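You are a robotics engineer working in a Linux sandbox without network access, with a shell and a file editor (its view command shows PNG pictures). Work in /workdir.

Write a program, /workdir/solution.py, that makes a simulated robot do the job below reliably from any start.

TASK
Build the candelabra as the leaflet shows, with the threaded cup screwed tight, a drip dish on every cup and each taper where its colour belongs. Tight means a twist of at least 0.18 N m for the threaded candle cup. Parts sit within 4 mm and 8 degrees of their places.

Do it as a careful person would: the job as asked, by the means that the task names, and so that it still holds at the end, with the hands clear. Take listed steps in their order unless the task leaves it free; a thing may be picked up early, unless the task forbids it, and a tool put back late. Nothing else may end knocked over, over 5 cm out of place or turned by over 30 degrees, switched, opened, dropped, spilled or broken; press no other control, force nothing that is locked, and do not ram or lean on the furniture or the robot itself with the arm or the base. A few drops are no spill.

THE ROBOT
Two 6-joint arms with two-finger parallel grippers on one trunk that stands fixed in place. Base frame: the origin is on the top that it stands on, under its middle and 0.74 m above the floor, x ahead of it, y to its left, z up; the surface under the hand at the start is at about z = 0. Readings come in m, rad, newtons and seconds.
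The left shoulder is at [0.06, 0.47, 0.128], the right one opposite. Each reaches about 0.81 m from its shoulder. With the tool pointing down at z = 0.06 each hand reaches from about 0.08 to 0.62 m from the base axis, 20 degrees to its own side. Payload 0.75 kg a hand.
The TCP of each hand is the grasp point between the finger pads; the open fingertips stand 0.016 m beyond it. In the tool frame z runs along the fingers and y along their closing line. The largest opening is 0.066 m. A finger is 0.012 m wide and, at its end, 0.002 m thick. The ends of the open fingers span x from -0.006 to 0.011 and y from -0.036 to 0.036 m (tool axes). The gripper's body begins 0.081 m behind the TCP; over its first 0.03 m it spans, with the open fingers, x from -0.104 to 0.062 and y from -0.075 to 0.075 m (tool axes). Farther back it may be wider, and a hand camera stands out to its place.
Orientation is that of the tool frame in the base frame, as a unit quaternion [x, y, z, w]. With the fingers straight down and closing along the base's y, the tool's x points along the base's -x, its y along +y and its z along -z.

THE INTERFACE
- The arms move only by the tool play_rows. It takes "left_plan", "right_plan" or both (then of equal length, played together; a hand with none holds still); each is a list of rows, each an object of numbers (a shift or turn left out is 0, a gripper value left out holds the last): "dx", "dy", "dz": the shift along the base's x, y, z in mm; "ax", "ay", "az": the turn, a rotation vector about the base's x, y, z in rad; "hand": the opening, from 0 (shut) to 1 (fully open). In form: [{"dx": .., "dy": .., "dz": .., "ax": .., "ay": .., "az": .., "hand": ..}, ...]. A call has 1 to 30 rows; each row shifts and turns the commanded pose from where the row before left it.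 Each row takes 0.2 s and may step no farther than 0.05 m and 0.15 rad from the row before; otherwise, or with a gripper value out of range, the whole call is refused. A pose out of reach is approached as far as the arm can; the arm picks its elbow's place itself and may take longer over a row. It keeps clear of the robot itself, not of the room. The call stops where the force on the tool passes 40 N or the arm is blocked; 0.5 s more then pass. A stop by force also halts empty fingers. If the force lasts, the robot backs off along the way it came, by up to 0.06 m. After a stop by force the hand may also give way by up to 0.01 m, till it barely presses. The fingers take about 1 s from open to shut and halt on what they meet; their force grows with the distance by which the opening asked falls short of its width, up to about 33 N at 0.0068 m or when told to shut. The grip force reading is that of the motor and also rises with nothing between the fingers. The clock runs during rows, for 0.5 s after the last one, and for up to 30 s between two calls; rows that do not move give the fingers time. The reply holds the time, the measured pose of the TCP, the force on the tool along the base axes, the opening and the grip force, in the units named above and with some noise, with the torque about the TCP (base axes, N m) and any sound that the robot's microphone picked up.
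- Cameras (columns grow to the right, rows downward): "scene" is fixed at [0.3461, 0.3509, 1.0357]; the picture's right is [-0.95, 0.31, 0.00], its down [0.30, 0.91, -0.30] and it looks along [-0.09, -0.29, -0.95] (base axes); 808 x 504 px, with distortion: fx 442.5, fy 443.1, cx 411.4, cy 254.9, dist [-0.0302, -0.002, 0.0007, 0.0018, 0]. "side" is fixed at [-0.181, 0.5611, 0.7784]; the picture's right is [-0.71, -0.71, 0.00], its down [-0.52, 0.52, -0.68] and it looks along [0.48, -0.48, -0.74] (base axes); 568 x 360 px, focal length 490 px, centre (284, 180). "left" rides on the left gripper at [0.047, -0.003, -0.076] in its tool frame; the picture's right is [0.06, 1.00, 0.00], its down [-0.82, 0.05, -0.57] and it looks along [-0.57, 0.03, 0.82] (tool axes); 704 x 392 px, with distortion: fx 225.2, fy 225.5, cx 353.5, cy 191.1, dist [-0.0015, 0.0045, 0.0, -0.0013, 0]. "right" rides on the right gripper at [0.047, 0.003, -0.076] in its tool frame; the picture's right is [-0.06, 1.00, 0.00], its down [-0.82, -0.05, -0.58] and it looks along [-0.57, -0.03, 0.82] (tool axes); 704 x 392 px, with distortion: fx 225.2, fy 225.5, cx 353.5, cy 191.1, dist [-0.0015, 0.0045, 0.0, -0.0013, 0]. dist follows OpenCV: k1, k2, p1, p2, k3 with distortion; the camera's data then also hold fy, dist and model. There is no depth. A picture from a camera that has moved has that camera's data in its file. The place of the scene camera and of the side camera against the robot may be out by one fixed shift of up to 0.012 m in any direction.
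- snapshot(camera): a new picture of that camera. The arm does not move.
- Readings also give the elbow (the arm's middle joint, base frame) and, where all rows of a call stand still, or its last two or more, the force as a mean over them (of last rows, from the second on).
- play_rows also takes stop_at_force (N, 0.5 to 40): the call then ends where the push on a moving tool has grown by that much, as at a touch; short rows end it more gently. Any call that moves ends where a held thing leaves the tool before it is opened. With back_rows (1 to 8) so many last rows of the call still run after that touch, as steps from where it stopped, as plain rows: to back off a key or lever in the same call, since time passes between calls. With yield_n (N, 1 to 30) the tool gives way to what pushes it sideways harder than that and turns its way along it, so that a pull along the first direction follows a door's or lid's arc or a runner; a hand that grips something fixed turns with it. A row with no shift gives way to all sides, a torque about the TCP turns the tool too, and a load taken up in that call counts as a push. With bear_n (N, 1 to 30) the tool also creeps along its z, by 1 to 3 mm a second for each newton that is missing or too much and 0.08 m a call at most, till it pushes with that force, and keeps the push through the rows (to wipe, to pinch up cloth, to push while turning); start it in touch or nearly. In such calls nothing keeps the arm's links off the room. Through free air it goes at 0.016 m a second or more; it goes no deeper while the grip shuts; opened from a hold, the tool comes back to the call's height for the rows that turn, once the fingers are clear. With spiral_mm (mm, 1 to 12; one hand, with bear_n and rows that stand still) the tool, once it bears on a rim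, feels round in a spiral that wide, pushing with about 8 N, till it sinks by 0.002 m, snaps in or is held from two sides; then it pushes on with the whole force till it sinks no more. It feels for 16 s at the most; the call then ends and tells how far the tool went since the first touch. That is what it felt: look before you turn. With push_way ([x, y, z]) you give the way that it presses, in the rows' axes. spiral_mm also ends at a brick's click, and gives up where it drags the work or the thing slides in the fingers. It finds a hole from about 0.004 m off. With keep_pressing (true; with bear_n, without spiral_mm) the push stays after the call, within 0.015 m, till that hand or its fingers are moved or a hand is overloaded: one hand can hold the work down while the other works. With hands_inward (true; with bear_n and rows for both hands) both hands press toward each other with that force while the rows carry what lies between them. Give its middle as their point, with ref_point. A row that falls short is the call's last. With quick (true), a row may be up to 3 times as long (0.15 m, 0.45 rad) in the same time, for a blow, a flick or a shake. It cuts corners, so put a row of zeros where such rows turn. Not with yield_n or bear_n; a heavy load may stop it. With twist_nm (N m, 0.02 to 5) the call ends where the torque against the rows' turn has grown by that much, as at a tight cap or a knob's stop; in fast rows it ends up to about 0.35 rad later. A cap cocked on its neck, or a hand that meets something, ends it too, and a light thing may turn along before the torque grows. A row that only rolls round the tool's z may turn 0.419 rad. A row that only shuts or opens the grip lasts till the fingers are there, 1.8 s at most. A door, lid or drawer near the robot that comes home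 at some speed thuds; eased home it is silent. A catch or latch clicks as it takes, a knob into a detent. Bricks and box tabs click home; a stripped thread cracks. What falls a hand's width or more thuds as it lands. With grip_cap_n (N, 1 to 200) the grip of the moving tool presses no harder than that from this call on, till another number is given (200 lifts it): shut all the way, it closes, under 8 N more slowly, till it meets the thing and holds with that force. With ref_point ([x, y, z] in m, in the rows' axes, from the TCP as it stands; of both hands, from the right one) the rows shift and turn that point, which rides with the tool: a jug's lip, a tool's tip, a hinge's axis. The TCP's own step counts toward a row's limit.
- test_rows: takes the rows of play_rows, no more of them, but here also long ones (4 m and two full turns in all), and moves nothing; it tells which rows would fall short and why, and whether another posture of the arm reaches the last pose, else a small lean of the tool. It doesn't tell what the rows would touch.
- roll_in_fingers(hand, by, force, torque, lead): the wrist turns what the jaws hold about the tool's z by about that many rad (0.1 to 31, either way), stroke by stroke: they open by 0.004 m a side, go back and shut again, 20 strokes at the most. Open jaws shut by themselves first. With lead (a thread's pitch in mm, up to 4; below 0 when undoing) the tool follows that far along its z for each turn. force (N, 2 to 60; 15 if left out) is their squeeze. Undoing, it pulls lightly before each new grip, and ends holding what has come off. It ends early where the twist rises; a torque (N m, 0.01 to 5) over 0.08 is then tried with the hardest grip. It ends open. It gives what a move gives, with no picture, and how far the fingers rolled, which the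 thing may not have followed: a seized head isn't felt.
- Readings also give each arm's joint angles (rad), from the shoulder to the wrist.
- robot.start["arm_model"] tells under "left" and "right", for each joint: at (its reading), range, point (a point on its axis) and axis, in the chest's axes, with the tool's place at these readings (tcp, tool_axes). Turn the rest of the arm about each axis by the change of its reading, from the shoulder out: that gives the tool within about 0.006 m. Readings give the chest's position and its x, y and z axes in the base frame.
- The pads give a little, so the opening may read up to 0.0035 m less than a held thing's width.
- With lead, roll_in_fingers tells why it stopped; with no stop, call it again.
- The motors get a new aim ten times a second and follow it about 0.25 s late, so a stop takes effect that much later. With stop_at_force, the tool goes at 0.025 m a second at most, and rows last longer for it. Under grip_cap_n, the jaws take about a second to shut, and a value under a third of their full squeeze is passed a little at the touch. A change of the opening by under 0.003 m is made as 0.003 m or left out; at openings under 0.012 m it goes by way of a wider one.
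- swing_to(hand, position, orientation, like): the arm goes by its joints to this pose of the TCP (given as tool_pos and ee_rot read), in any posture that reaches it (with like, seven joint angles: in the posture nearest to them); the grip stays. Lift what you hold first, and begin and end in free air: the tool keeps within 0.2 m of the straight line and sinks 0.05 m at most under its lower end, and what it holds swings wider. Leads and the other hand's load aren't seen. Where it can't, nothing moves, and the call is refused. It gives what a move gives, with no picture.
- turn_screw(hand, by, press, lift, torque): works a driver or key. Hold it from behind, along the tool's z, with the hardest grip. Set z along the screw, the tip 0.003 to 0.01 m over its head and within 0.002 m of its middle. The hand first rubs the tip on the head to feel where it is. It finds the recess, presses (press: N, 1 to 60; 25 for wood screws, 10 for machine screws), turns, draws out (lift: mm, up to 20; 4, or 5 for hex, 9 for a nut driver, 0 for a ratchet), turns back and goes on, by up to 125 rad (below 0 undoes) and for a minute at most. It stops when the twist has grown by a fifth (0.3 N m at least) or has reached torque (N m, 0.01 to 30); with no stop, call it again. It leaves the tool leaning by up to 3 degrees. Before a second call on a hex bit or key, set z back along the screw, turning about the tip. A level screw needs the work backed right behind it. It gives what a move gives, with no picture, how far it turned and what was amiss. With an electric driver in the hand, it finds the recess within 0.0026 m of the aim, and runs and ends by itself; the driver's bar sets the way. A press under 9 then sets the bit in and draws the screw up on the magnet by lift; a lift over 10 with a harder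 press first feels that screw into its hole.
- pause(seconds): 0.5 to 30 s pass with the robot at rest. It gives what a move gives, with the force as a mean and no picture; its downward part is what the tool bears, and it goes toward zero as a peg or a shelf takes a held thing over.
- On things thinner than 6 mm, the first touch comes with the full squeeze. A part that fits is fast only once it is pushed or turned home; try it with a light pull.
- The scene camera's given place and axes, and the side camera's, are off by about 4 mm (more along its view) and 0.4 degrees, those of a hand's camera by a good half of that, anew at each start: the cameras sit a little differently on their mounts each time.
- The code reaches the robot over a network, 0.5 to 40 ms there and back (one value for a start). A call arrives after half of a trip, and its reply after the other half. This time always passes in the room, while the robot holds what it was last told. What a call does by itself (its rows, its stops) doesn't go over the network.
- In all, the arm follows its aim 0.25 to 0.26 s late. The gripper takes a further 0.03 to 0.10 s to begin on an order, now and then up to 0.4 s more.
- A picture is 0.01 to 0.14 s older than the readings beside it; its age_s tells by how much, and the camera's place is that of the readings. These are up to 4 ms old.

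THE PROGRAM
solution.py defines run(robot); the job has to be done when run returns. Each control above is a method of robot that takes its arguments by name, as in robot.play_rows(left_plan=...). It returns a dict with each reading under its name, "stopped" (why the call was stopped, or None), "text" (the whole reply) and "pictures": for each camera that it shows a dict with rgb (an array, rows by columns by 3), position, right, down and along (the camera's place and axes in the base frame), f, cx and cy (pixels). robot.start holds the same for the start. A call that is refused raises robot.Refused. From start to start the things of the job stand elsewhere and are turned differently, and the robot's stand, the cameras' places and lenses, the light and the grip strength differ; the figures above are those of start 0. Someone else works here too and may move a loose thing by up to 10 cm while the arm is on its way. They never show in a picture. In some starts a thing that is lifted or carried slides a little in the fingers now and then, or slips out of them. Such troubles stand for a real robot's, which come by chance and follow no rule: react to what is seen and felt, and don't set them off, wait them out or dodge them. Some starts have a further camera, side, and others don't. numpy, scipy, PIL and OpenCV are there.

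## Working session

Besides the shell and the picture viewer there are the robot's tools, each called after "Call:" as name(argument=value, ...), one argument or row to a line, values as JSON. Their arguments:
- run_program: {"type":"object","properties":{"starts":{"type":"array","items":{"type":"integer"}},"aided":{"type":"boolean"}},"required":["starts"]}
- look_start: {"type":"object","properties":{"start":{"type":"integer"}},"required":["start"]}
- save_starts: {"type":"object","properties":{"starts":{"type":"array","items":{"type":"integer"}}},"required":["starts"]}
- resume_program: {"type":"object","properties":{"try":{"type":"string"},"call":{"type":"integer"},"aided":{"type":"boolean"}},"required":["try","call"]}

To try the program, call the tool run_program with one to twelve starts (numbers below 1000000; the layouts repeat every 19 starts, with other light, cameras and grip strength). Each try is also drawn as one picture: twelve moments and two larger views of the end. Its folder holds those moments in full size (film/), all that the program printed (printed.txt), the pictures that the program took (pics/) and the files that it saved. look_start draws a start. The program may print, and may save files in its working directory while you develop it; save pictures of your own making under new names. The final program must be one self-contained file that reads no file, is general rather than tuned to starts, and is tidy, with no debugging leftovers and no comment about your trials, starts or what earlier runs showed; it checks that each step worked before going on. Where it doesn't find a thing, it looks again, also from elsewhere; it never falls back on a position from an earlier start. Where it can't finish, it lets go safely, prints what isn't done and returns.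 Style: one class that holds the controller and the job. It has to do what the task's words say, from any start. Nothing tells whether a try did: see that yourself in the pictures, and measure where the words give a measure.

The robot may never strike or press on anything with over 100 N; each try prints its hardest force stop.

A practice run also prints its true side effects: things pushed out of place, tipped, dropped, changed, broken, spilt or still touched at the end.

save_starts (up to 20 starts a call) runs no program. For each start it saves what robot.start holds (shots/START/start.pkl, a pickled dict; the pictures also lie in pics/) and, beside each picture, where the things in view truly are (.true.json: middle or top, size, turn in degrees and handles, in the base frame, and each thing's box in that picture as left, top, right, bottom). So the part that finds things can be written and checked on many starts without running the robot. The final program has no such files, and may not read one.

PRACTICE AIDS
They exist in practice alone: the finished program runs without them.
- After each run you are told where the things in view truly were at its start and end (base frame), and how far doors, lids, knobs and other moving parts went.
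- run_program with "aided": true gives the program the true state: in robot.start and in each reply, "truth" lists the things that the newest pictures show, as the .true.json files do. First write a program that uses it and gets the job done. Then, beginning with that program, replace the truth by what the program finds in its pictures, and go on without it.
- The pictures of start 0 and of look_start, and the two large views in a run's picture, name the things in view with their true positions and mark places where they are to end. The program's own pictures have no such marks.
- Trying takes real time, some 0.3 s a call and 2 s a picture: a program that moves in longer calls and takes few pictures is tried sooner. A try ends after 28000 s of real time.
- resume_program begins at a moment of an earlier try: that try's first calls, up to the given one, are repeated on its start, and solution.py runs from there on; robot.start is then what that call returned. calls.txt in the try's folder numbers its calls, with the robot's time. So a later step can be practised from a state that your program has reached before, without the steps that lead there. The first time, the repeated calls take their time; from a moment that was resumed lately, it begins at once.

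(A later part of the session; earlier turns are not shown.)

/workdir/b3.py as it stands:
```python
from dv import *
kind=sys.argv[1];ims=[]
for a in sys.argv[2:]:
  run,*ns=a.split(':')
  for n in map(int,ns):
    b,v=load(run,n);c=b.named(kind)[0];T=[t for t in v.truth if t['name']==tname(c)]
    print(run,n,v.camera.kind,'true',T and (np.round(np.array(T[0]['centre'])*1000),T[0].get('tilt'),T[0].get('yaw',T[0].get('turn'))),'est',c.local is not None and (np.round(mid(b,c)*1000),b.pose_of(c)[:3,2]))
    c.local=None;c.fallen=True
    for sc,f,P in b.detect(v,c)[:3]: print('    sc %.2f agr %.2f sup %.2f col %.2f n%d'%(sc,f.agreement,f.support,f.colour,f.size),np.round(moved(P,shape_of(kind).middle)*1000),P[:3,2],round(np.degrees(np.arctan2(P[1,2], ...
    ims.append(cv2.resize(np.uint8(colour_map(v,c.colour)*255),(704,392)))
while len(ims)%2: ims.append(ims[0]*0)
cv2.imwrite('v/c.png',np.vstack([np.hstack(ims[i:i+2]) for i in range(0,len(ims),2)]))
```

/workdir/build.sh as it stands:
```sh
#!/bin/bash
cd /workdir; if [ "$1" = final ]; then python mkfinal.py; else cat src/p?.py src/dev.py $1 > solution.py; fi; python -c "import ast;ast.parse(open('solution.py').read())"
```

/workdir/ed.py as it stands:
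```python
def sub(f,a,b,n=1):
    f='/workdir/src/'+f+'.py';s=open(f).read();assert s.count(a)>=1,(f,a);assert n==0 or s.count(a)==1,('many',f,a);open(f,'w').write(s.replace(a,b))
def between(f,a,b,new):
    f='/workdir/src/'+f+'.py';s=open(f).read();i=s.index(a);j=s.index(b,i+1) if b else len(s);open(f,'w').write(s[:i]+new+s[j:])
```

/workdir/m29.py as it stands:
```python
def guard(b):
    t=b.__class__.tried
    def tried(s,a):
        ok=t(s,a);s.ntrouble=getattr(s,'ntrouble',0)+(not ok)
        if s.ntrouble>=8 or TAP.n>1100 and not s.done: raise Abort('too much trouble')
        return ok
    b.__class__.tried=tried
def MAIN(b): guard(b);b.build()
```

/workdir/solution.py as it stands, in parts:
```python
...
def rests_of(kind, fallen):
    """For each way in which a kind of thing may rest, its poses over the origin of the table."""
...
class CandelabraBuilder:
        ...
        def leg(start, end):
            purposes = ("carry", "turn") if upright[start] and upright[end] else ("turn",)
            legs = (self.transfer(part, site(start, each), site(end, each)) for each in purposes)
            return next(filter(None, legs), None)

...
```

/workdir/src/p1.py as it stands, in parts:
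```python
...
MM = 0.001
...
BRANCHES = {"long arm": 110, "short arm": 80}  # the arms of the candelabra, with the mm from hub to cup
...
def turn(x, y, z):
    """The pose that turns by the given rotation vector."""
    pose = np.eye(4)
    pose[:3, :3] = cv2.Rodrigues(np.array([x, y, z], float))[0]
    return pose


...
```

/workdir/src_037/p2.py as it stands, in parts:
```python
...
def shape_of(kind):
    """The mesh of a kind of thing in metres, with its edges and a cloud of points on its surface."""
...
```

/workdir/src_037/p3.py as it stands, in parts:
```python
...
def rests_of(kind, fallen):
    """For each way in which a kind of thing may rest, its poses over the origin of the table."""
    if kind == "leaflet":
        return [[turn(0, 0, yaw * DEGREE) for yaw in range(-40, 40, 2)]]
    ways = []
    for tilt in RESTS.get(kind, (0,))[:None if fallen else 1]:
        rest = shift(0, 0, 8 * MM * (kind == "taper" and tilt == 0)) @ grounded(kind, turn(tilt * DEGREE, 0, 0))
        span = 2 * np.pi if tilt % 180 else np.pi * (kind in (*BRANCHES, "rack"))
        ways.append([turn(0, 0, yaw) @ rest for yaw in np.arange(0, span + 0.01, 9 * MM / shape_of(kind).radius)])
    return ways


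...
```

```bash
cd /workdir && python - <<'E'
from ed import *
sub('p3',"""        span = 2 * np.pi if tilt % 180 else np.pi * (kind in (*BRANCHES, "rack"))
        ways.append([turn(0, 0, yaw) @ rest for yaw in np.arange(0, span + 0.01, 9 * MM / shape_of(kind).radius)])
""","""        span = np.pi * (tilt % 180 > 0 or kind in (*BRANCHES, "rack"))
        yaws = np.arange(0, span + 0.01, 9 * MM / shape_of(kind).radius)
        for ends in (0, np.pi) if tilt % 180 else (0,):  # a lying thing looks much the same end for end
            ways.append([turn(0, 0, ends + yaw) @ rest for yaw in yaws])
""")
E
./build.sh m29.py; time python b3.py cup 037_start51:210:213:216:223:226:229:230:233:285:293 | cut -c1-120 | grep -A1 ^037 | grep -v '^--' | paste - - | cut -c13-22,70-200; sed -i 's/;c.fallen=True$//' b3.py; python b3.py cup 034_start11:174 034_start2:178 034_start34:216 034_start8:199 037_start40:180 037_start48:215 037_start42:174 | grep -A1 ^03 | grep -v '^--' | paste - - | sed 's/true.*\t//'
```

```text
210 left tFalse	    sc 0.71 agr 0.86 sup 0.61 col 0.57 n153 [419. 475.  22.] [ 0.88 -0.34  0.32] -21
213 left tFalse	    sc 0.64 agr 0.84 sup 0.50 col 0.54 n104 [417. 475.  22.] [ 0.9  -0.33  0.29] -20
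216 scene  False	    sc 0.76 agr 0.57 sup 0.38 col 0.73 n42 [419. 474.  21.] [ 0.89 -0.32  0.33] -20
223 left tFalse	    sc 0.40 agr 0.39 sup 0.12 col 0.45 n237 [418. 477.  18.] [-0.92  0.34 -0.17] 160
226 left tFalse	    sc 0.78 agr 0.71 sup 0.50 col 0.71 n134 [419. 475.  22.] [ 0.85 -0.34  0.39] -22
229 scene  False	    sc 0.75 agr 0.53 sup 0.40 col 0.72 n45 [419. 474.  21.] [ 0.89 -0.32  0.32] -19
230 side tFalse	    sc 0.81 agr 0.52 sup 0.36 col 0.81 n23 [426. 471.  21.] [0.94 0.2  0.29] 12
233 left tFalse	    sc 0.73 agr 0.72 sup 0.54 col 0.63 n131 [419. 476.  21.] [ 0.89 -0.33  0.32] -20
285 left tFalse	    sc 0.81 agr 0.70 sup 0.42 col 0.73 n135 [419. 475.  22.] [ 0.86 -0.34  0.38] -21
293 left t(array([418., 476.,  20.]), array([ 0.9 , -0.34,  0	    sc 0.50 agr 0.46 sup 0.21 col 0.56 n175 [409. 479.  18.] [-0.91  0.34 -0.23
034_start11 174 left     sc 0.70 agr 0.84 sup 0.57 col 0.50 n141 [ 36. 171.  18.] [ 0.9   0.44 -0.01] 26
034_start2 178 left     sc 0.68 agr 0.67 sup 0.36 col 0.58 n183 [158. 178.  17.] [0.96 0.26 0.05] 15
034_start34 216 left     sc 0.62 agr 0.82 sup 0.38 col 0.56 n211 [355. 442.  19.] [-0.95  0.3   0.06] 163
034_start8 199 left     sc 0.55 agr 0.84 sup 0.36 col 0.38 n214 [493. 245.  20.] [-0.99  0.14  0.05] 172
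037_start40 180 left     sc 0.63 agr 0.71 sup 0.42 col 0.52 n182 [162. 177.  18.] [0.97 0.26 0.01] 15
037_start48 215 left     sc 0.58 agr 0.65 sup 0.33 col 0.31 n227 [428. 340.  18.] [ 0.33 -0.94 -0.02] -71
037_start42 174 left     sc 0.57 agr 0.52 sup 0.16 col 0.47 n149 [402. 358.  17.] [-0.92 -0.4  -0.05] -156
real	0m35.669s
user	1m4.443s
sys	0m0.936s
```

```bash
cd /workdir && ./build.sh final && cp -r src src_038 && cp solution.py final_038.py
cat > E.py <<'E'
# E.py : judge end states pasted in runs/*/ (uses calls or printed only)
E
ls runs/037_start41 | grep -v "look\|chk"
```

```text
2073 lines; long: []
calls.pkl
calls.txt
end.pkl
film
film.png
log.txt
pics
printed.txt
solution.py
```

Call:
run_program(
  starts=[100,101,102,103,104,105,106,107,108,109,110,111],
)

```text
start 100: the program ran to its end; ended at 1218 s after 727 calls; force stops 0; side effects: none; picture: runs/038_start100/film.png
truly, at the start (base frame, m): candelabra foot middle [0.312, 0.121, 0.085], turned 85.0 degrees; long candelabra arm middle [0.386, 0.312, 0.023], turned -137.0 degrees; china bead middle [0.266, -0.072, 0.012], turned -129.0 degrees; short candelabra arm middle [0.105, 0.162, 0.023], turned -72.0 degrees; china collar middle [0.477, 0.035, 0.005], turned -153.0 degrees; drip dish middle [0.032, -0.132, 0.006], turned -20.0 degrees; blue taper middle [0.441, -0.047, 0.068], turned -6.0 degrees; drip dish middle [0.188, -0.125, 0.006], turned 172.0 degrees; blue taper middle [0.425, -0.202, 0.068], turned -6.0 degrees; drip dish middle [0.166, -0.298, 0.006], turned -159.0 degrees; pink taper middle [0.42, -0.254, 0.068], turned -6.0 degrees; drip dish middle [0.419, -0.427, 0.006], turned 169.0 degrees; pink taper middle [0.436, -0.098, 0.068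], turned -6.0 degrees; drip dish middle [0.256, -0.205, 0.006], turned -72.0 degrees; cream taper middle [0.43, -0.15, 0.068], turned -6.0 degrees; threaded candle cup middle [0.431, 0.13, 0.019], turned -123.0 degrees
truly, at the end (base frame, m): candelabra foot middle [0.312, 0.121, 0.085], turned 85.0 degrees; long candelabra arm middle [0.312, 0.121, 0.111], turned 84.0 degrees; china bead middle [0.313, 0.121, 0.118], turned 162.0 degrees; short candelabra arm middle [0.313, 0.12, 0.153], turned -4.0 degrees; china collar middle [0.312, 0.121, 0.153], turned -127.0 degrees; drip dish middle [0.312, 0.12, 0.183], turned -104.0 degrees; blue taper middle [0.324, 0.23, 0.172], turned -1.0 degrees; drip dish middle [0.324, 0.23, 0.114], turned -105.0 degrees; blue taper middle [0.3, 0.011, 0.172], turned 27.0 degrees; drip dish middle [0.393, 0.114, 0.155], turned -107.0 degrees; pink taper middle [0.392, 0.115, 0.214], turned 121.0 degrees; drip dish middle [0.301, 0.011, 0.114], turned -87.0 degrees; pink taper middle [0.233, 0.127, 0.214], turned 79.0 degrees; drip dish middle [0.233, 0.126, 0.155], turned -63.0 degrees; cream taper middle [0.312, 0.121, 0.242], turned 11.0 degrees; threaded candle cup middle [0.312, 0.121, 0.181], turned 17.0 degrees
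Trouble: the long arm isn't where it was.
Trouble: the cup slipped out of the fingers.
Trouble: the dish slipped out of the fingers.
The candelabra is built.

start 101: the program ran to its end; ended at 1238 s after 706 calls; force stops 0; side effects: none; picture: runs/038_start101/film.png
truly, at the start (base frame, m): candelabra foot middle [0.314, -0.048, 0.085], turned 111.0 degrees; long candelabra arm middle [0.157, 0.255, 0.023], turned 60.0 degrees; china bead middle [0.457, 0.31, 0.012], turned 95.0 degrees; short candelabra arm middle [0.307, 0.213, 0.023], turned -104.0 degrees; china collar middle [0.441, 0.143, 0.005], turned 114.0 degrees; drip dish middle [0.312, -0.315, 0.006], turned -106.0 degrees; blue taper middle [0.448, -0.176, 0.068], turned 3.0 degrees; drip dish middle [0.162, -0.063, 0.006], turned 113.0 degrees; blue taper middle [0.456, -0.332, 0.068], turned 3.0 degrees; drip dish middle [0.424, -0.468, 0.006], turned 160.0 degrees; pink taper middle [0.458, -0.384, 0.068], turned 3.0 degrees; drip dish middle [0.227, -0.249, 0.006], turned -62.0 degrees; pink taper middle [0.45, -0.228, 0.068], turned 3.0 degrees; drip dish middle [0.475, -0.102, 0.006], turned -177.0 degrees; cream taper middle [0.453, -0.28, 0.068], turned 3.0 degrees; threaded candle cup middle [0.396, 0.227, 0.019], turned 99.0 degrees
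truly, at the end (base frame, m): candelabra foot middle [0.315, -0.047, 0.085], turned 111.0 degrees; long candelabra arm middle [0.314, -0.047, 0.111], turned 112.0 degrees; china bead middle [0.314, -0.047, 0.118], turned 94.0 degrees; short candelabra arm middle [0.315, -0.047, 0.153], turned -158.0 degrees; china collar middle [0.315, -0.047, 0.153], turned 95.0 degrees; drip dish middle [0.357, -0.148, 0.113], turned -114.0 degrees; blue taper middle [0.273, 0.054, 0.172], turned 176.0 degrees; drip dish middle [0.315, -0.048, 0.183], turned 135.0 degrees; blue taper middle [0.356, -0.149, 0.172], turned 25.0 degrees; drip dish middle [0.273, 0.054, 0.114], turned -135.0 degrees; pink taper middle [0.389, -0.017, 0.214], turned 35.0 degrees; drip dish middle [0.388, -0.017, 0.155], turned -91.0 degrees; pink taper middle [0.241, -0.078, 0.214], turned 57.0 degrees; drip dish middle [0.241, -0.078, 0.155], turned -147.0 degrees; cream taper middle [0.314, -0.048, 0.242], turned -15.0 degrees; threaded candle cup middle [0.315, -0.047, 0.181], turned -66.0 degrees
Trouble: the long arm slipped out of the fingers.
Trouble: the bead slipped out of the fingers.
The candelabra is built.

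start 102: the program ran to its end; ended at 1419 s after 862 calls; force stops 0; side effects: none; picture: runs/038_start102/film.png
truly, at the start (base frame, m): candelabra foot middle [0.229, 0.065, 0.085], turned 91.0 degrees; long candelabra arm middle [0.013, 0.217, 0.023], turned -65.0 degrees; china bead middle [0.086, -0.015, 0.012], turned 13.0 degrees; short candelabra arm middle [0.15, 0.278, 0.023], turned -109.0 degrees; china collar middle [0.337, 0.184, 0.005], turned -133.0 degrees; drip dish middle [0.133, -0.116, 0.006], turned -58.0 degrees; blue taper middle [0.383, -0.025, 0.068], turned 18.0 degrees; drip dish middle [0.174, -0.215, 0.006], turned 128.0 degrees; blue taper middle [0.43, -0.174, 0.068], turned 18.0 degrees; drip dish middle [0.236, -0.062, 0.006], turned 152.0 degrees; pink taper middle [0.446, -0.223, 0.068], turned 18.0 degrees; drip dish middle [0.313, -0.345, 0.006], turned -179.0 degrees; pink taper middle [0.399, -0.075, 0.068], turned 18.0 degrees; drip dish middle [0.374, 0.091, 0.006], turned -139.0 degrees; cream taper middle [0.414, -0.124, 0.068], turned 18.0 degrees; threaded candle cup middle [0.419, 0.47, 0.019], turned 153.0 degrees
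truly, at the end (base frame, m): candelabra foot middle [0.261, 0.07, 0.085], turned 79.0 degrees; long candelabra arm middle [0.261, 0.07, 0.111], turned -100.0 degrees; china bead middle [0.261, 0.07, 0.118], turned 32.0 degrees; short candelabra arm middle [0.261, 0.071, 0.153], turned -11.0 degrees; china collar middle [0.261, 0.071, 0.153], turned -65.0 degrees; drip dish middle [0.03, 0.078, 0.026], turned -151.0 degrees; blue taper middle [0.281, 0.178, 0.172], turned -72.0 degrees; drip dish middle [0.34, 0.056, 0.155], turned 87.0 degrees; blue taper middle [0.242, -0.038, 0.172], turned 78.0 degrees; drip dish middle [0.261, 0.07, 0.183], turned 150.0 degrees; pink taper middle [0.34, 0.056, 0.214], turned 43.0 degrees; drip dish middle [0.242, -0.038, 0.114], turned -149.0 degrees; pink taper middle [0.183, 0.086, 0.214], turned 48.0 degrees; drip dish middle [0.182, 0.086, 0.155], turned -80.0 degrees; cream taper middle [0.262, 0.07, 0.242], turned 86.0 degrees; threaded candle cup middle [0.261, 0.07, 0.181], turned -20.0 degrees
Trouble: the dish doesn't go into its place.
Trouble: the foot isn't where it was.
The candelabra is built.

start 103: the program ran to its end; ended at 1292 s after 754 calls; force stops 0; side effects: none; picture: runs/038_start103/film.png
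truly, at the start (base frame, m): candelabra foot middle [0.174, 0.049, 0.085], turned -42.0 degrees; long candelabra arm middle [0.26, 0.363, 0.023], turned -93.0 degrees; china bead middle [0.11, 0.196, 0.012], turned 170.0 degrees; short candelabra arm middle [0.421, 0.324, 0.023], turned -99.0 degrees; china collar middle [0.339, 0.196, 0.005], turned -172.0 degrees; drip dish middle [0.561, -0.083, 0.006], turned 45.0 degrees; blue taper middle [0.425, -0.059, 0.068], turned -1.0 degrees; drip dish middle [0.22, -0.276, 0.006], turned -127.0 degrees; blue taper middle [0.421, -0.215, 0.068], turned -1.0 degrees; drip dish middle [0.279, -0.369, 0.006], turned -48.0 degrees; pink taper middle [0.42, -0.267, 0.068], turned -1.0 degrees; drip dish middle [0.32, -0.039, 0.006], turned -102.0 degrees; pink taper middle [0.424, -0.111, 0.068], turned -1.0 degrees; drip dish middle [0.384, 0.055, 0.006], turned -11.0 degrees; cream taper middle [0.423, -0.163, 0.068], turned -1.0 degrees; threaded candle cup middle [0.496, 0.246, 0.019], turned -8.0 degrees
truly, at the end (base frame, m): candelabra foot middle [0.201, 0.027, 0.085], turned -44.0 degrees; long candelabra arm middle [0.201, 0.026, 0.111], turned 45.0 degrees; china bead middle [0.202, 0.027, 0.118], turned -156.0 degrees; short candelabra arm middle [0.201, 0.027, 0.153], turned 134.0 degrees; china collar middle [0.202, 0.027, 0.153], turned 162.0 degrees; drip dish middle [0.258, -0.031, 0.155], turned 107.0 degrees; blue taper middle [0.279, 0.104, 0.172], turned -6.0 degrees; drip dish middle [0.146, 0.083, 0.155], turned 137.0 degrees; blue taper middle [0.124, -0.052, 0.172], turned 74.0 degrees; drip dish middle [0.202, 0.027, 0.183], turned -42.0 degrees; pink taper middle [0.146, 0.084, 0.214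], turned 63.0 degrees; drip dish middle [0.124, -0.052, 0.114], turned -46.0 degrees; pink taper middle [0.257, -0.031, 0.214], turned 32.0 degrees; drip dish middle [0.279, 0.103, 0.114], turned -26.0 degrees; cream taper middle [0.201, 0.026, 0.242], turned 14.0 degrees; threaded candle cup middle [0.201, 0.027, 0.181], turned 15.0 degrees
The candelabra is built.

start 104: the program ran to its end; ended at 1133 s after 693 calls; force stops 0; side effects: none; picture: runs/038_start104/film.png
truly, at the start (base frame, m): candelabra foot middle [0.312, -0.057, 0.085], turned 85.0 degrees; long candelabra arm middle [0.125, 0.24, 0.023], turned -105.0 degrees; china bead middle [0.443, 0.061, 0.012], turned -31.0 degrees; short candelabra arm middle [0.419, 0.267, 0.023], turned -26.0 degrees; china collar middle [0.165, -0.083, 0.005], turned -9.0 degrees; drip dish middle [0.28, -0.31, 0.006], turned -173.0 degrees; blue taper middle [0.45, -0.187, 0.068], turned -2.0 degrees; drip dish middle [0.159, -0.216, 0.006], turned 90.0 degrees; blue taper middle [0.444, -0.343, 0.068], turned -2.0 degrees; drip dish middle [0.345, -0.219, 0.006], turned -126.0 degrees; pink taper middle [0.442, -0.395, 0.068], turned -2.0 degrees; drip dish middle [0.258, -0.432, 0.006], turned -172.0 degrees; pink taper middle [0.448, -0.239, 0.068], turned -2.0 degrees; drip dish middle [0.448, -0.046, 0.006], turned 82.0 degrees; cream taper middle [0.446, -0.291, 0.068], turned -2.0 degrees; threaded candle cup middle [0.116, 0.022, 0.019], turned -66.0 degrees
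truly, at the end (base frame, m): candelabra foot middle [0.311, -0.055, 0.085], turned 83.0 degrees; long candelabra arm middle [0.311, -0.054, 0.111], turned -97.0 degrees; china bead middle [0.311, -0.054, 0.118], turned -25.0 degrees; short candelabra arm middle [0.311, -0.054, 0.153], turned -7.0 degrees; china collar middle [0.311, -0.055, 0.153], turned -75.0 degrees; drip dish middle [0.324, 0.055, 0.114], turned 152.0 degrees; blue taper middle [0.324, 0.054, 0.172], turned 91.0 degrees; drip dish middle [0.298, -0.163, 0.113], turned 17.0 degrees; blue taper middle [0.298, -0.164, 0.172], turned 31.0 degrees; drip dish middle [0.391, -0.063, 0.155], turned -82.0 degrees; pink taper middle [0.231, -0.045, 0.214], turned 10.0 degrees; drip dish middle [0.233, -0.045, 0.155], turned 62.0 degrees; pink taper middle [0.39, -0.064, 0.214], turned 91.0 degrees; drip dish middle [0.311, -0.055, 0.183], turned 104.0 degrees; cream taper middle [0.311, -0.055, 0.242], turned -20.0 degrees; threaded candle cup middle [0.311, -0.055, 0.181], turned -23.0 degrees
The candelabra is built.

start 105: the program ran to its end; ended at 1125 s after 682 calls; force stops 0; side effects: none; picture: runs/038_start105/film.png
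truly, at the start (base frame, m): candelabra foot middle [0.282, -0.007, 0.085], turned -20.0 degrees; long candelabra arm middle [0.369, 0.199, 0.023], turned -11.0 degrees; china bead middle [0.407, 0.449, 0.012], turned 153.0 degrees; short candelabra arm middle [0.119, 0.177, 0.023], turned 107.0 degrees; china collar middle [0.273, 0.34, 0.005], turned 166.0 degrees; drip dish middle [0.53, -0.045, 0.006], turned 118.0 degrees; blue taper middle [0.42, -0.069, 0.068], turned -2.0 degrees; drip dish middle [0.112, -0.007, 0.006], turned -27.0 degrees; blue taper middle [0.414, -0.225, 0.068], turned -2.0 degrees; drip dish middle [0.132, -0.099, 0.006], turned 119.0 degrees; pink taper middle [0.413, -0.277, 0.068], turned -2.0 degrees; drip dish middle [0.439, 0.058, 0.006], turned 36.0 degrees; pink taper middle [0.418, -0.121, 0.068], turned -2.0 degrees; drip dish middle [0.485, -0.381, 0.006], turned -173.0 degrees; cream taper middle [0.416, -0.173, 0.068], turned -2.0 degrees; threaded candle cup middle [0.424, 0.34, 0.019], turned 112.0 degrees
truly, at the end (base frame, m): candelabra foot middle [0.281, 0.123, 0.085], turned -21.0 degrees; long candelabra arm middle [0.281, 0.122, 0.111], turned -110.0 degrees; china bead middle [0.281, 0.124, 0.118], turned 122.0 degrees; short candelabra arm middle [0.281, 0.123, 0.153], turned 160.0 degrees; china collar middle [0.28, 0.123, 0.153], turned 74.0 degrees; drip dish middle [0.355, 0.094, 0.155], turned 134.0 degrees; blue taper middle [0.243, 0.019, 0.172], turned 47.0 degrees; drip dish middle [0.281, 0.124, 0.183], turned -57.0 degrees; blue taper middle [0.319, 0.226, 0.172], turned 128.0 degrees; drip dish middle [0.206, 0.15, 0.155], turned -161.0 degrees; pink taper middle [0.205, 0.15, 0.214],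 turned -2.0 degrees; drip dish middle [0.319, 0.225, 0.113], turned 106.0 degrees; pink taper middle [0.355, 0.095, 0.214], turned -93.0 degrees; drip dish middle [0.243, 0.02, 0.114], turned -93.0 degrees; cream taper middle [0.281, 0.123, 0.242], turned -61.0 degrees; threaded candle cup middle [0.281, 0.123, 0.181], turned 22.0 degrees
The candelabra is built.

start 106: the program ran to its end; ended at 1207 s after 727 calls; force stops 0; side effects: none; picture: runs/038_start106/film.png
truly, at the start (base frame, m): candelabra foot middle [0.255, 0.134, 0.085], turned -179.0 degrees; long candelabra arm middle [0.394, 0.378, 0.023], turned 58.0 degrees; china bead middle [0.391, 0.139, 0.012], turned -43.0 degrees; short candelabra arm middle [0.207, 0.347, 0.023], turned -114.0 degrees; china collar middle [0.115, 0.012, 0.005], turned 0.0 degrees; drip dish middle [0.186, -0.198, 0.006], turned 101.0 degrees; blue taper middle [0.367, -0.013, 0.068], turned -1.0 degrees; drip dish middle [0.272, -0.048, 0.006], turned -174.0 degrees; blue taper middle [0.363, -0.168, 0.068], turned -1.0 degrees; drip dish middle [0.159, -0.112, 0.006], turned 4.0 degrees; pink taper middle [0.361, -0.22, 0.068], turned -1.0 degrees; drip dish middle [0.536, 0.082, 0.006], turned 106.0 degrees; pink taper middle [0.365, -0.064, 0.068], turned -1.0 degrees; drip dish middle [0.495, -0.085, 0.006], turned -164.0 degrees; cream taper middle [0.364, -0.116, 0.068], turned -1.0 degrees; threaded candle cup middle [0.042, 0.174, 0.019], turned -154.0 degrees
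truly, at the end (base frame, m): candelabra foot middle [0.289, 0.15, 0.085], turned -179.0 degrees; long candelabra arm middle [0.289, 0.15, 0.111], turned 86.0 degrees; china bead middle [0.29, 0.15, 0.118], turned 38.0 degrees; short candelabra arm middle [0.29, 0.15, 0.153], turned 1.0 degrees; china collar middle [0.289, 0.149, 0.153], turned 120.0 degrees; drip dish middle [0.289, 0.15, 0.183], turned 135.0 degrees; blue taper middle [0.297, 0.259, 0.172], turned -124.0 degrees; drip dish middle [0.37, 0.151, 0.155], turned 128.0 degrees; blue taper middle [0.282, 0.039, 0.172], turned 29.0 degrees; drip dish middle [0.21, 0.148, 0.155], turned 85.0 degrees; pink taper middle [0.21, 0.148, 0.214], turned 2.0 degrees; drip dish middle [0.297, 0.259, 0.114], turned 102.0 degrees; pink taper middle [0.369, 0.151, 0.214], turned -34.0 degrees; drip dish middle [0.283, 0.041, 0.114], turned -137.0 degrees; cream taper middle [0.289, 0.15, 0.242], turned -1.0 degrees; threaded candle cup middle [0.289, 0.15, 0.181], turned 60.0 degrees
Trouble: the foot isn't where it was.
Trouble: the cup has moved.
The candelabra is built.

start 107: the program ran to its end; ended at 1134 s after 722 calls; force stops 0; side effects: none; picture: runs/038_start107/film.png
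truly, at the start (base frame, m): candelabra foot middle [0.366, 0.061, 0.085], turned 13.0 degrees; long candelabra arm middle [0.249, 0.325, 0.023], turned -92.0 degrees; china bead middle [0.416, 0.382, 0.012], turned 119.0 degrees; short candelabra arm middle [0.327, 0.294, 0.023], turned -90.0 degrees; china collar middle [0.449, 0.21, 0.005], turned -178.0 degrees; drip dish middle [0.093, 0.011, 0.006], turned 78.0 degrees; blue taper middle [0.42, -0.071, 0.068], turned 0.0 degrees; drip dish middle [0.521, -0.065, 0.006], turned 108.0 degrees; blue taper middle [0.42, -0.227, 0.068], turned 0.0 degrees; drip dish middle [0.224, -0.161, 0.006], turned 119.0 degrees; pink taper middle [0.42, -0.279, 0.068], turned 0.0 degrees; drip dish middle [0.276, -0.259, 0.006], turned -84.0 degrees; pink taper middle [0.42, -0.123, 0.068], turned 0.0 degrees; drip dish middle [0.633, -0.189, 0.006], turned 132.0 degrees; cream taper middle [0.42, -0.175, 0.068], turned 0.0 degrees; threaded candle cup middle [0.097, 0.232, 0.019], turned 130.0 degrees
truly, at the end (base frame, m): candelabra foot middle [0.367, 0.061, 0.085], turned 13.0 degrees; long candelabra arm middle [0.367, 0.061, 0.111], turned -167.0 degrees; china bead middle [0.367, 0.061, 0.118], turned 179.0 degrees; short candelabra arm middle [0.367, 0.061, 0.153], turned -77.0 degrees; china collar middle [0.366, 0.061, 0.153], turned 163.0 degrees; drip dish middle [0.348, 0.139, 0.155], turned -168.0 degrees; blue taper middle [0.26, 0.036, 0.172], turned 2.0 degrees; drip dish middle [0.367, 0.061, 0.183], turned 81.0 degrees; blue taper middle [0.474, 0.085, 0.172], turned 45.0 degrees; drip dish middle [0.473, 0.084, 0.113], turned 120.0 degrees; pink taper middle [0.348, 0.139, 0.214], turned -176.0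 degrees; drip dish middle [0.386, -0.017, 0.155], turned -140.0 degrees; pink taper middle [0.385, -0.017, 0.214], turned -17.0 degrees; drip dish middle [0.26, 0.037, 0.114], turned 178.0 degrees; cream taper middle [0.367, 0.061, 0.242], turned -37.0 degrees; threaded candle cup middle [0.367, 0.061, 0.181], turned -111.0 degrees
Trouble: the bead slipped out of the fingers.
Trouble: the taper can't be lined up.
The candelabra is built.

start 108: the program ran to its end; ended at 1306 s after 752 calls; force stops 0; side effects: none; picture: runs/038_start108/film.png
truly, at the start (base frame, m): candelabra foot middle [0.322, 0.117, 0.085], turned -80.0 degrees; long candelabra arm middle [0.248, 0.443, 0.023], turned 86.0 degrees; china bead middle [0.435, 0.112, 0.012], turned -2.0 degrees; short candelabra arm middle [0.315, 0.335, 0.023], turned -90.0 degrees; china collar middle [0.18, 0.27, 0.005], turned -71.0 degrees; drip dish middle [0.159, 0.104, 0.006], turned -14.0 degrees; blue taper middle [0.346, -0.027, 0.068], turned 20.0 degrees; drip dish middle [0.172, -0.147, 0.006], turned -154.0 degrees; blue taper middle [0.399, -0.174, 0.068], turned 20.0 degrees; drip dish middle [0.542, -0.223, 0.006], turned -59.0 degrees; pink taper middle [0.417, -0.223, 0.068], turned 20.0 degrees; drip dish middle [0.544, -0.084, 0.006], turned 61.0 degrees; pink taper middle [0.364, -0.076, 0.068], turned 20.0 degrees; drip dish middle [0.176, -0.296, 0.006], turned -17.0 degrees; cream taper middle [0.381, -0.125, 0.068], turned 20.0 degrees; threaded candle cup middle [0.405, 0.411, 0.019], turned 157.0 degrees
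truly, at the end (base frame, m): candelabra foot middle [0.327, 0.077, 0.085], turned -80.0 degrees; long candelabra arm middle [0.327, 0.077, 0.111], turned -170.0 degrees; china bead middle [0.327, 0.078, 0.118], turned -83.0 degrees; short candelabra arm middle [0.327, 0.077, 0.153], turned -80.0 degrees; china collar middle [0.327, 0.078, 0.153], turned -1.0 degrees; drip dish middle [0.435, 0.096, 0.113], turned -24.0 degrees; blue taper middle [0.219, 0.057, 0.172], turned -31.0 degrees; drip dish middle [0.313, 0.155, 0.155], turned -94.0 degrees; blue taper middle [0.435, 0.096, 0.172], turned -9.0 degrees; drip dish middle [0.219, 0.058, 0.114], turned -4.0 degrees; pink taper middle [0.341, -0.002, 0.214], turned 10.0 degrees; drip dish middle [0.342, -0.001, 0.155], turned 106.0 degrees; pink taper middle [0.313, 0.156, 0.214], turned 51.0 degrees; drip dish middle [0.327, 0.077, 0.183], turned -98.0 degrees; cream taper middle [0.39, -0.137, 0.068], turned 26.0 degrees; threaded candle cup middle [0.327, 0.077, 0.181], turned -49.0 degrees
Trouble: no taper can be brought to its place.
Trouble: no taper can be brought to its place.
Trouble: no taper can be brought to its place.
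Trouble: no taper can be brought to its place.
Trouble: no taper can be brought to its place.
Trouble: no taper can be brought to its place.
Trouble: no taper can be brought to its place.
Trouble: no taper can be brought to its place.
Trouble: no taper can be brought to its place.
Trouble: no taper can be brought to its place.
Not done: cream taper.

start 109: the program ran to its end; ended at 1383 s after 802 calls; force stops 0; side effects: none; picture: runs/038_start109/film.png
truly, at the start (base frame, m): candelabra foot middle [0.417, 0.049, 0.085], turned -92.0 degrees; long candelabra arm middle [0.138, 0.127, 0.023], turned 1.0 degrees; china bead middle [0.474, 0.19, 0.012], turned -61.0 degrees; short candelabra arm middle [0.384, 0.302, 0.023], turned -87.0 degrees; china collar middle [0.464, 0.259, 0.005], turned 10.0 degrees; drip dish middle [0.299, 0.246, 0.006], turned 166.0 degrees; blue taper middle [0.427, -0.068, 0.068], turned 2.0 degrees; drip dish middle [0.202, -0.135, 0.006], turned 126.0 degrees; blue taper middle [0.432, -0.224, 0.068], turned 2.0 degrees; drip dish middle [0.304, -0.296, 0.006], turned -29.0 degrees; pink taper middle [0.434, -0.276, 0.068], turned 2.0 degrees; drip dish middle [0.215, -0.004, 0.006], turned 30.0 degrees; pink taper middle [0.429, -0.12, 0.068], turned 2.0 degrees; drip dish middle [0.567, -0.037, 0.006], turned -89.0 degrees; cream taper middle [0.431, -0.172, 0.068], turned 2.0 degrees; threaded candle cup middle [0.079, 0.249, 0.019], turned -40.0 degrees
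truly, at the end (base frame, m): candelabra foot middle [0.371, 0.086, 0.085], turned -90.0 degrees; long candelabra arm middle [0.372, 0.086, 0.111], turned -179.0 degrees; china bead middle [0.372, 0.086, 0.118], turned -71.0 degrees; short candelabra arm middle [0.372, 0.086, 0.153], turned -90.0 degrees; china collar middle [0.371, 0.086, 0.153], turned -22.0 degrees; drip dish middle [0.262, 0.084, 0.114], turned 118.0 degrees; blue taper middle [0.262, 0.084, 0.172], turned 25.0 degrees; drip dish middle [0.48, 0.087, 0.114], turned 178.0 degrees; blue taper middle [0.481, 0.087, 0.172], turned 35.0 degrees; drip dish middle [0.372, 0.005, 0.155], turned -68.0 degrees; pink taper middle [0.371, 0.166, 0.214], turned 85.0 degrees; drip dish middle [0.371, 0.165, 0.155], turned 69.0 degrees; pink taper middle [0.372, 0.005, 0.214], turned 13.0 degrees; drip dish middle [0.372, 0.085, 0.183], turned -87.0 degrees; cream taper middle [0.371, 0.086, 0.242], turned 51.0 degrees; threaded candle cup middle [0.371, 0.086, 0.181], turned 4.0 degrees
Trouble: the foot isn't where it was.
Trouble: the cup has moved.
Trouble: the cup has moved.
The candelabra is built.

start 110: the program ran to its end; ended at 1366 s after 772 calls; force stops 0; side effects: none; picture: runs/038_start110/film.png
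truly, at the start (base frame, m): candelabra foot middle [0.362, 0.079, 0.085], turned -90.0 degrees; long candelabra arm middle [0.127, 0.325, 0.023], turned 170.0 degrees; china bead middle [0.485, 0.072, 0.012], turned -152.0 degrees; short candelabra arm middle [0.32, 0.272, 0.023], turned -73.0 degrees; china collar middle [0.448, 0.394, 0.005], turned 86.0 degrees; drip dish middle [0.302, -0.123, 0.006], turned 13.0 degrees; blue taper middle [0.407, -0.031, 0.068], turned -6.0 degrees; drip dish middle [0.236, 0.02, 0.006], turned 157.0 degrees; blue taper middle [0.39, -0.186, 0.068], turned -6.0 degrees; drip dish middle [0.148, 0.098, 0.006], turned 87.0 degrees; pink taper middle [0.384, -0.238, 0.068], turned -6.0 degrees; drip dish middle [0.481, -0.28, 0.006], turned 79.0 degrees; pink taper middle [0.402, -0.083, 0.068], turned -6.0 degrees; drip dish middle [0.348, -0.398, 0.006], turned -135.0 degrees; cream taper middle [0.396, -0.135, 0.068], turned -6.0 degrees; threaded candle cup middle [0.354, 0.443, 0.019], turned -17.0 degrees
truly, at the end (base frame, m): candelabra foot middle [0.341, 0.06, 0.085], turned -91.0 degrees; long candelabra arm middle [0.341, 0.059, 0.111], turned -92.0 degrees; china bead middle [0.341, 0.06, 0.118], turned -163.0 degrees; short candelabra arm middle [0.341, 0.06, 0.153], turned -1.0 degrees; china collar middle [0.34, 0.06, 0.153], turned 128.0 degrees; drip dish middle [0.342, 0.06, 0.183], turned 72.0 degrees; blue taper middle [0.345, 0.169, 0.172], turned -8.0 degrees; drip dish middle [0.338, -0.05, 0.114], turned 154.0 degrees; blue taper middle [0.337, -0.05, 0.172], turned 1.0 degrees; drip dish middle [0.344, 0.17, 0.113], turned 145.0 degrees; pink taper middle [0.421, 0.058, 0.214], turned -47.0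 degrees; drip dish middle [0.261, 0.061, 0.155], turned 59.0 degrees; pink taper middle [0.261, 0.061, 0.214], turned -38.0 degrees; drip dish middle [0.42, 0.058, 0.155], turned 35.0 degrees; cream taper middle [0.34, 0.06, 0.242], turned 61.0 degrees; threaded candle cup middle [0.341, 0.06, 0.181], turned 145.0 degrees
Trouble: the short arm slipped out of the fingers.
The candelabra is built.

start 111: the program ran to its end; ended at 991 s after 648 calls; force stops 0; side effects: none; picture: runs/038_start111/film.png
truly, at the start (base frame, m): candelabra foot middle [0.228, -0.06, 0.085], turned -170.0 degrees; long candelabra arm middle [0.149, 0.203, 0.023], turned -72.0 degrees; china bead middle [0.405, 0.084, 0.012], turned 160.0 degrees; short candelabra arm middle [0.277, 0.229, 0.023], turned 92.0 degrees; china collar middle [0.447, 0.157, 0.005], turned 122.0 degrees; drip dish middle [0.539, -0.046, 0.006], turned -89.0 degrees; blue taper middle [0.36, -0.015, 0.068], turned 12.0 degrees; drip dish middle [0.61, -0.152, 0.006], turned 169.0 degrees; blue taper middle [0.392, -0.167, 0.068], turned 12.0 degrees; drip dish middle [0.143, -0.303, 0.006], turned -93.0 degrees; pink taper middle [0.403, -0.218, 0.068], turned 12.0 degrees; drip dish middle [0.425, -0.304, 0.006], turned -9.0 degrees; pink taper middle [0.371, -0.066, 0.068], turned 12.0 degrees; drip dish middle [0.163, -0.196, 0.006], turned -73.0 degrees; cream taper middle [0.382, -0.116, 0.068], turned 12.0 degrees; threaded candle cup middle [0.357, 0.191, 0.019], turned 89.0 degrees
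truly, at the end (base frame, m): candelabra foot middle [0.228, -0.059, 0.085], turned -171.0 degrees; long candelabra arm middle [0.228, -0.059, 0.111], turned -81.0 degrees; china bead middle [0.228, -0.058, 0.118], turned 149.0 degrees; short candelabra arm middle [0.228, -0.058, 0.153], turned 9.0 degrees; china collar middle [0.228, -0.058, 0.153], turned -17.0 degrees; drip dish middle [0.306, -0.046, 0.155], turned 1.0 degrees; blue taper middle [0.21, 0.051, 0.172], turned 1.0 degrees; drip dish middle [0.246, -0.167, 0.113], turned -149.0 degrees; blue taper middle [0.245, -0.168, 0.172], turned 41.0 degrees; drip dish middle [0.228, -0.06, 0.183], turned 176.0 degrees; pink taper middle [0.149, -0.071, 0.214], turned 101.0 degrees; drip dish middle [0.211, 0.05, 0.114], turned 80.0 degrees; pink taper middle [0.307, -0.046, 0.214], turned -39.0 degrees; drip dish middle [0.149, -0.071, 0.155], turned 16.0 degrees; cream taper middle [0.228, -0.059, 0.242], turned 11.0 degrees; threaded candle cup middle [0.228, -0.059, 0.181], turned 76.0 degrees
The candelabra is built.
```

```bash
cd /workdir; ls; ls runs | tail -20; wc -l src/*.py
```

```text
E.py
L.sh
P.sh
S.sh
a1.py
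a10.py
a11.py
a12.py
a13.py
a14.py
a15.py
a16.py
a17.py
a18.py
a19.py
a2.py
a20.py
a21.py
a22.py
a23.py
a24.py
a25.py
a26.py
a27.py
a28.py
a29.py
a3.py
a30.py
a31.py
a4.py
a40.py
a41.py
a42.py
a43.py
a44.py
a45.py
a46.py
a47.py
a48.py
a49.py
a5.py
a50.py
a51.py
a52.py
a53.py
a54.py
a55.py
a56.py
a57.py
a58.py
a59.py
a6.py
a60.py
a61.py
a62.py
a63.py
a64.py
a65.py
a66.py
a67.py
a68.py
a69.py
a7.py
a70.py
a71.py
a72.py
a73.py
a74.py
a75.py
a76.py
a77.py
a78.py
a79.py
a8.py
a80.py
a80b.py
a81.py
a82.py
a83.py
a84.py
a85.py
a86.py
a87.py
a88.py
a89.py
a9.py
a90.py
a91.py
a92.py
a93.py
a94.py
a95.py
a96.py
a97.py
a98.py
a99.py
all.py
armres.npy
b1.py
b2.py
b3.py
b4.py
b5.py
ba.pkl
ba.py
ba0.pkl
base.py
build.sh
col.pkl
dims.json
dims0.json
dv.py
e1.py
e2.py
e3.py
e4.py
e6.py
e7.py
e8.py
e_1.py
e_10.py
e_11.py
e_12.py
e_13.py
e_14.py
e_15.py
e_16.py
e_17.py
e_2.py
e_3.py
e_4.py
e_5.py
e_6.py
e_7.py
ed.py
final_038.py
final_a.py
fing.py
fr.pkl
k0.py
kin.py
leaf.pkl
leaf2.pkl
lg.py
m1.py
m2.py
m20.py
m21.py
m22.py
m23.py
m24.py
m25.py
m26.py
m27.py
m28.py
m29.py
m3.py
m30.py
m4.py
mkfinal.py
models.py
mont.py
pics
plot.py
runs
selfd.pkl
sh1.py
shots
solution.py
src
src_030
src_031
src_032
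src_032pre
src_033
src_034
src_035b
src_036
src_037
src_038
src_ctx3
src_ctx4
src_ctx5
start0
t1.py
tap.npy
truth.py
v
vis.py
z1.py
z2.py
037_start42
037_start43
037_start47
037_start48
037_start50
037_start51
037_start53
037_start55
038_start100
038_start101
038_start102
038_start103
038_start104
038_start105
038_start106
038_start107
038_start108
038_start109
038_start110
038_start111
    49 src/dev.py
   185 src/p1.py
   290 src/p2.py
   240 src/p3.py
   360 src/p4.py
   342 src/p5.py
   673 src/p6.py
  2139 total
```

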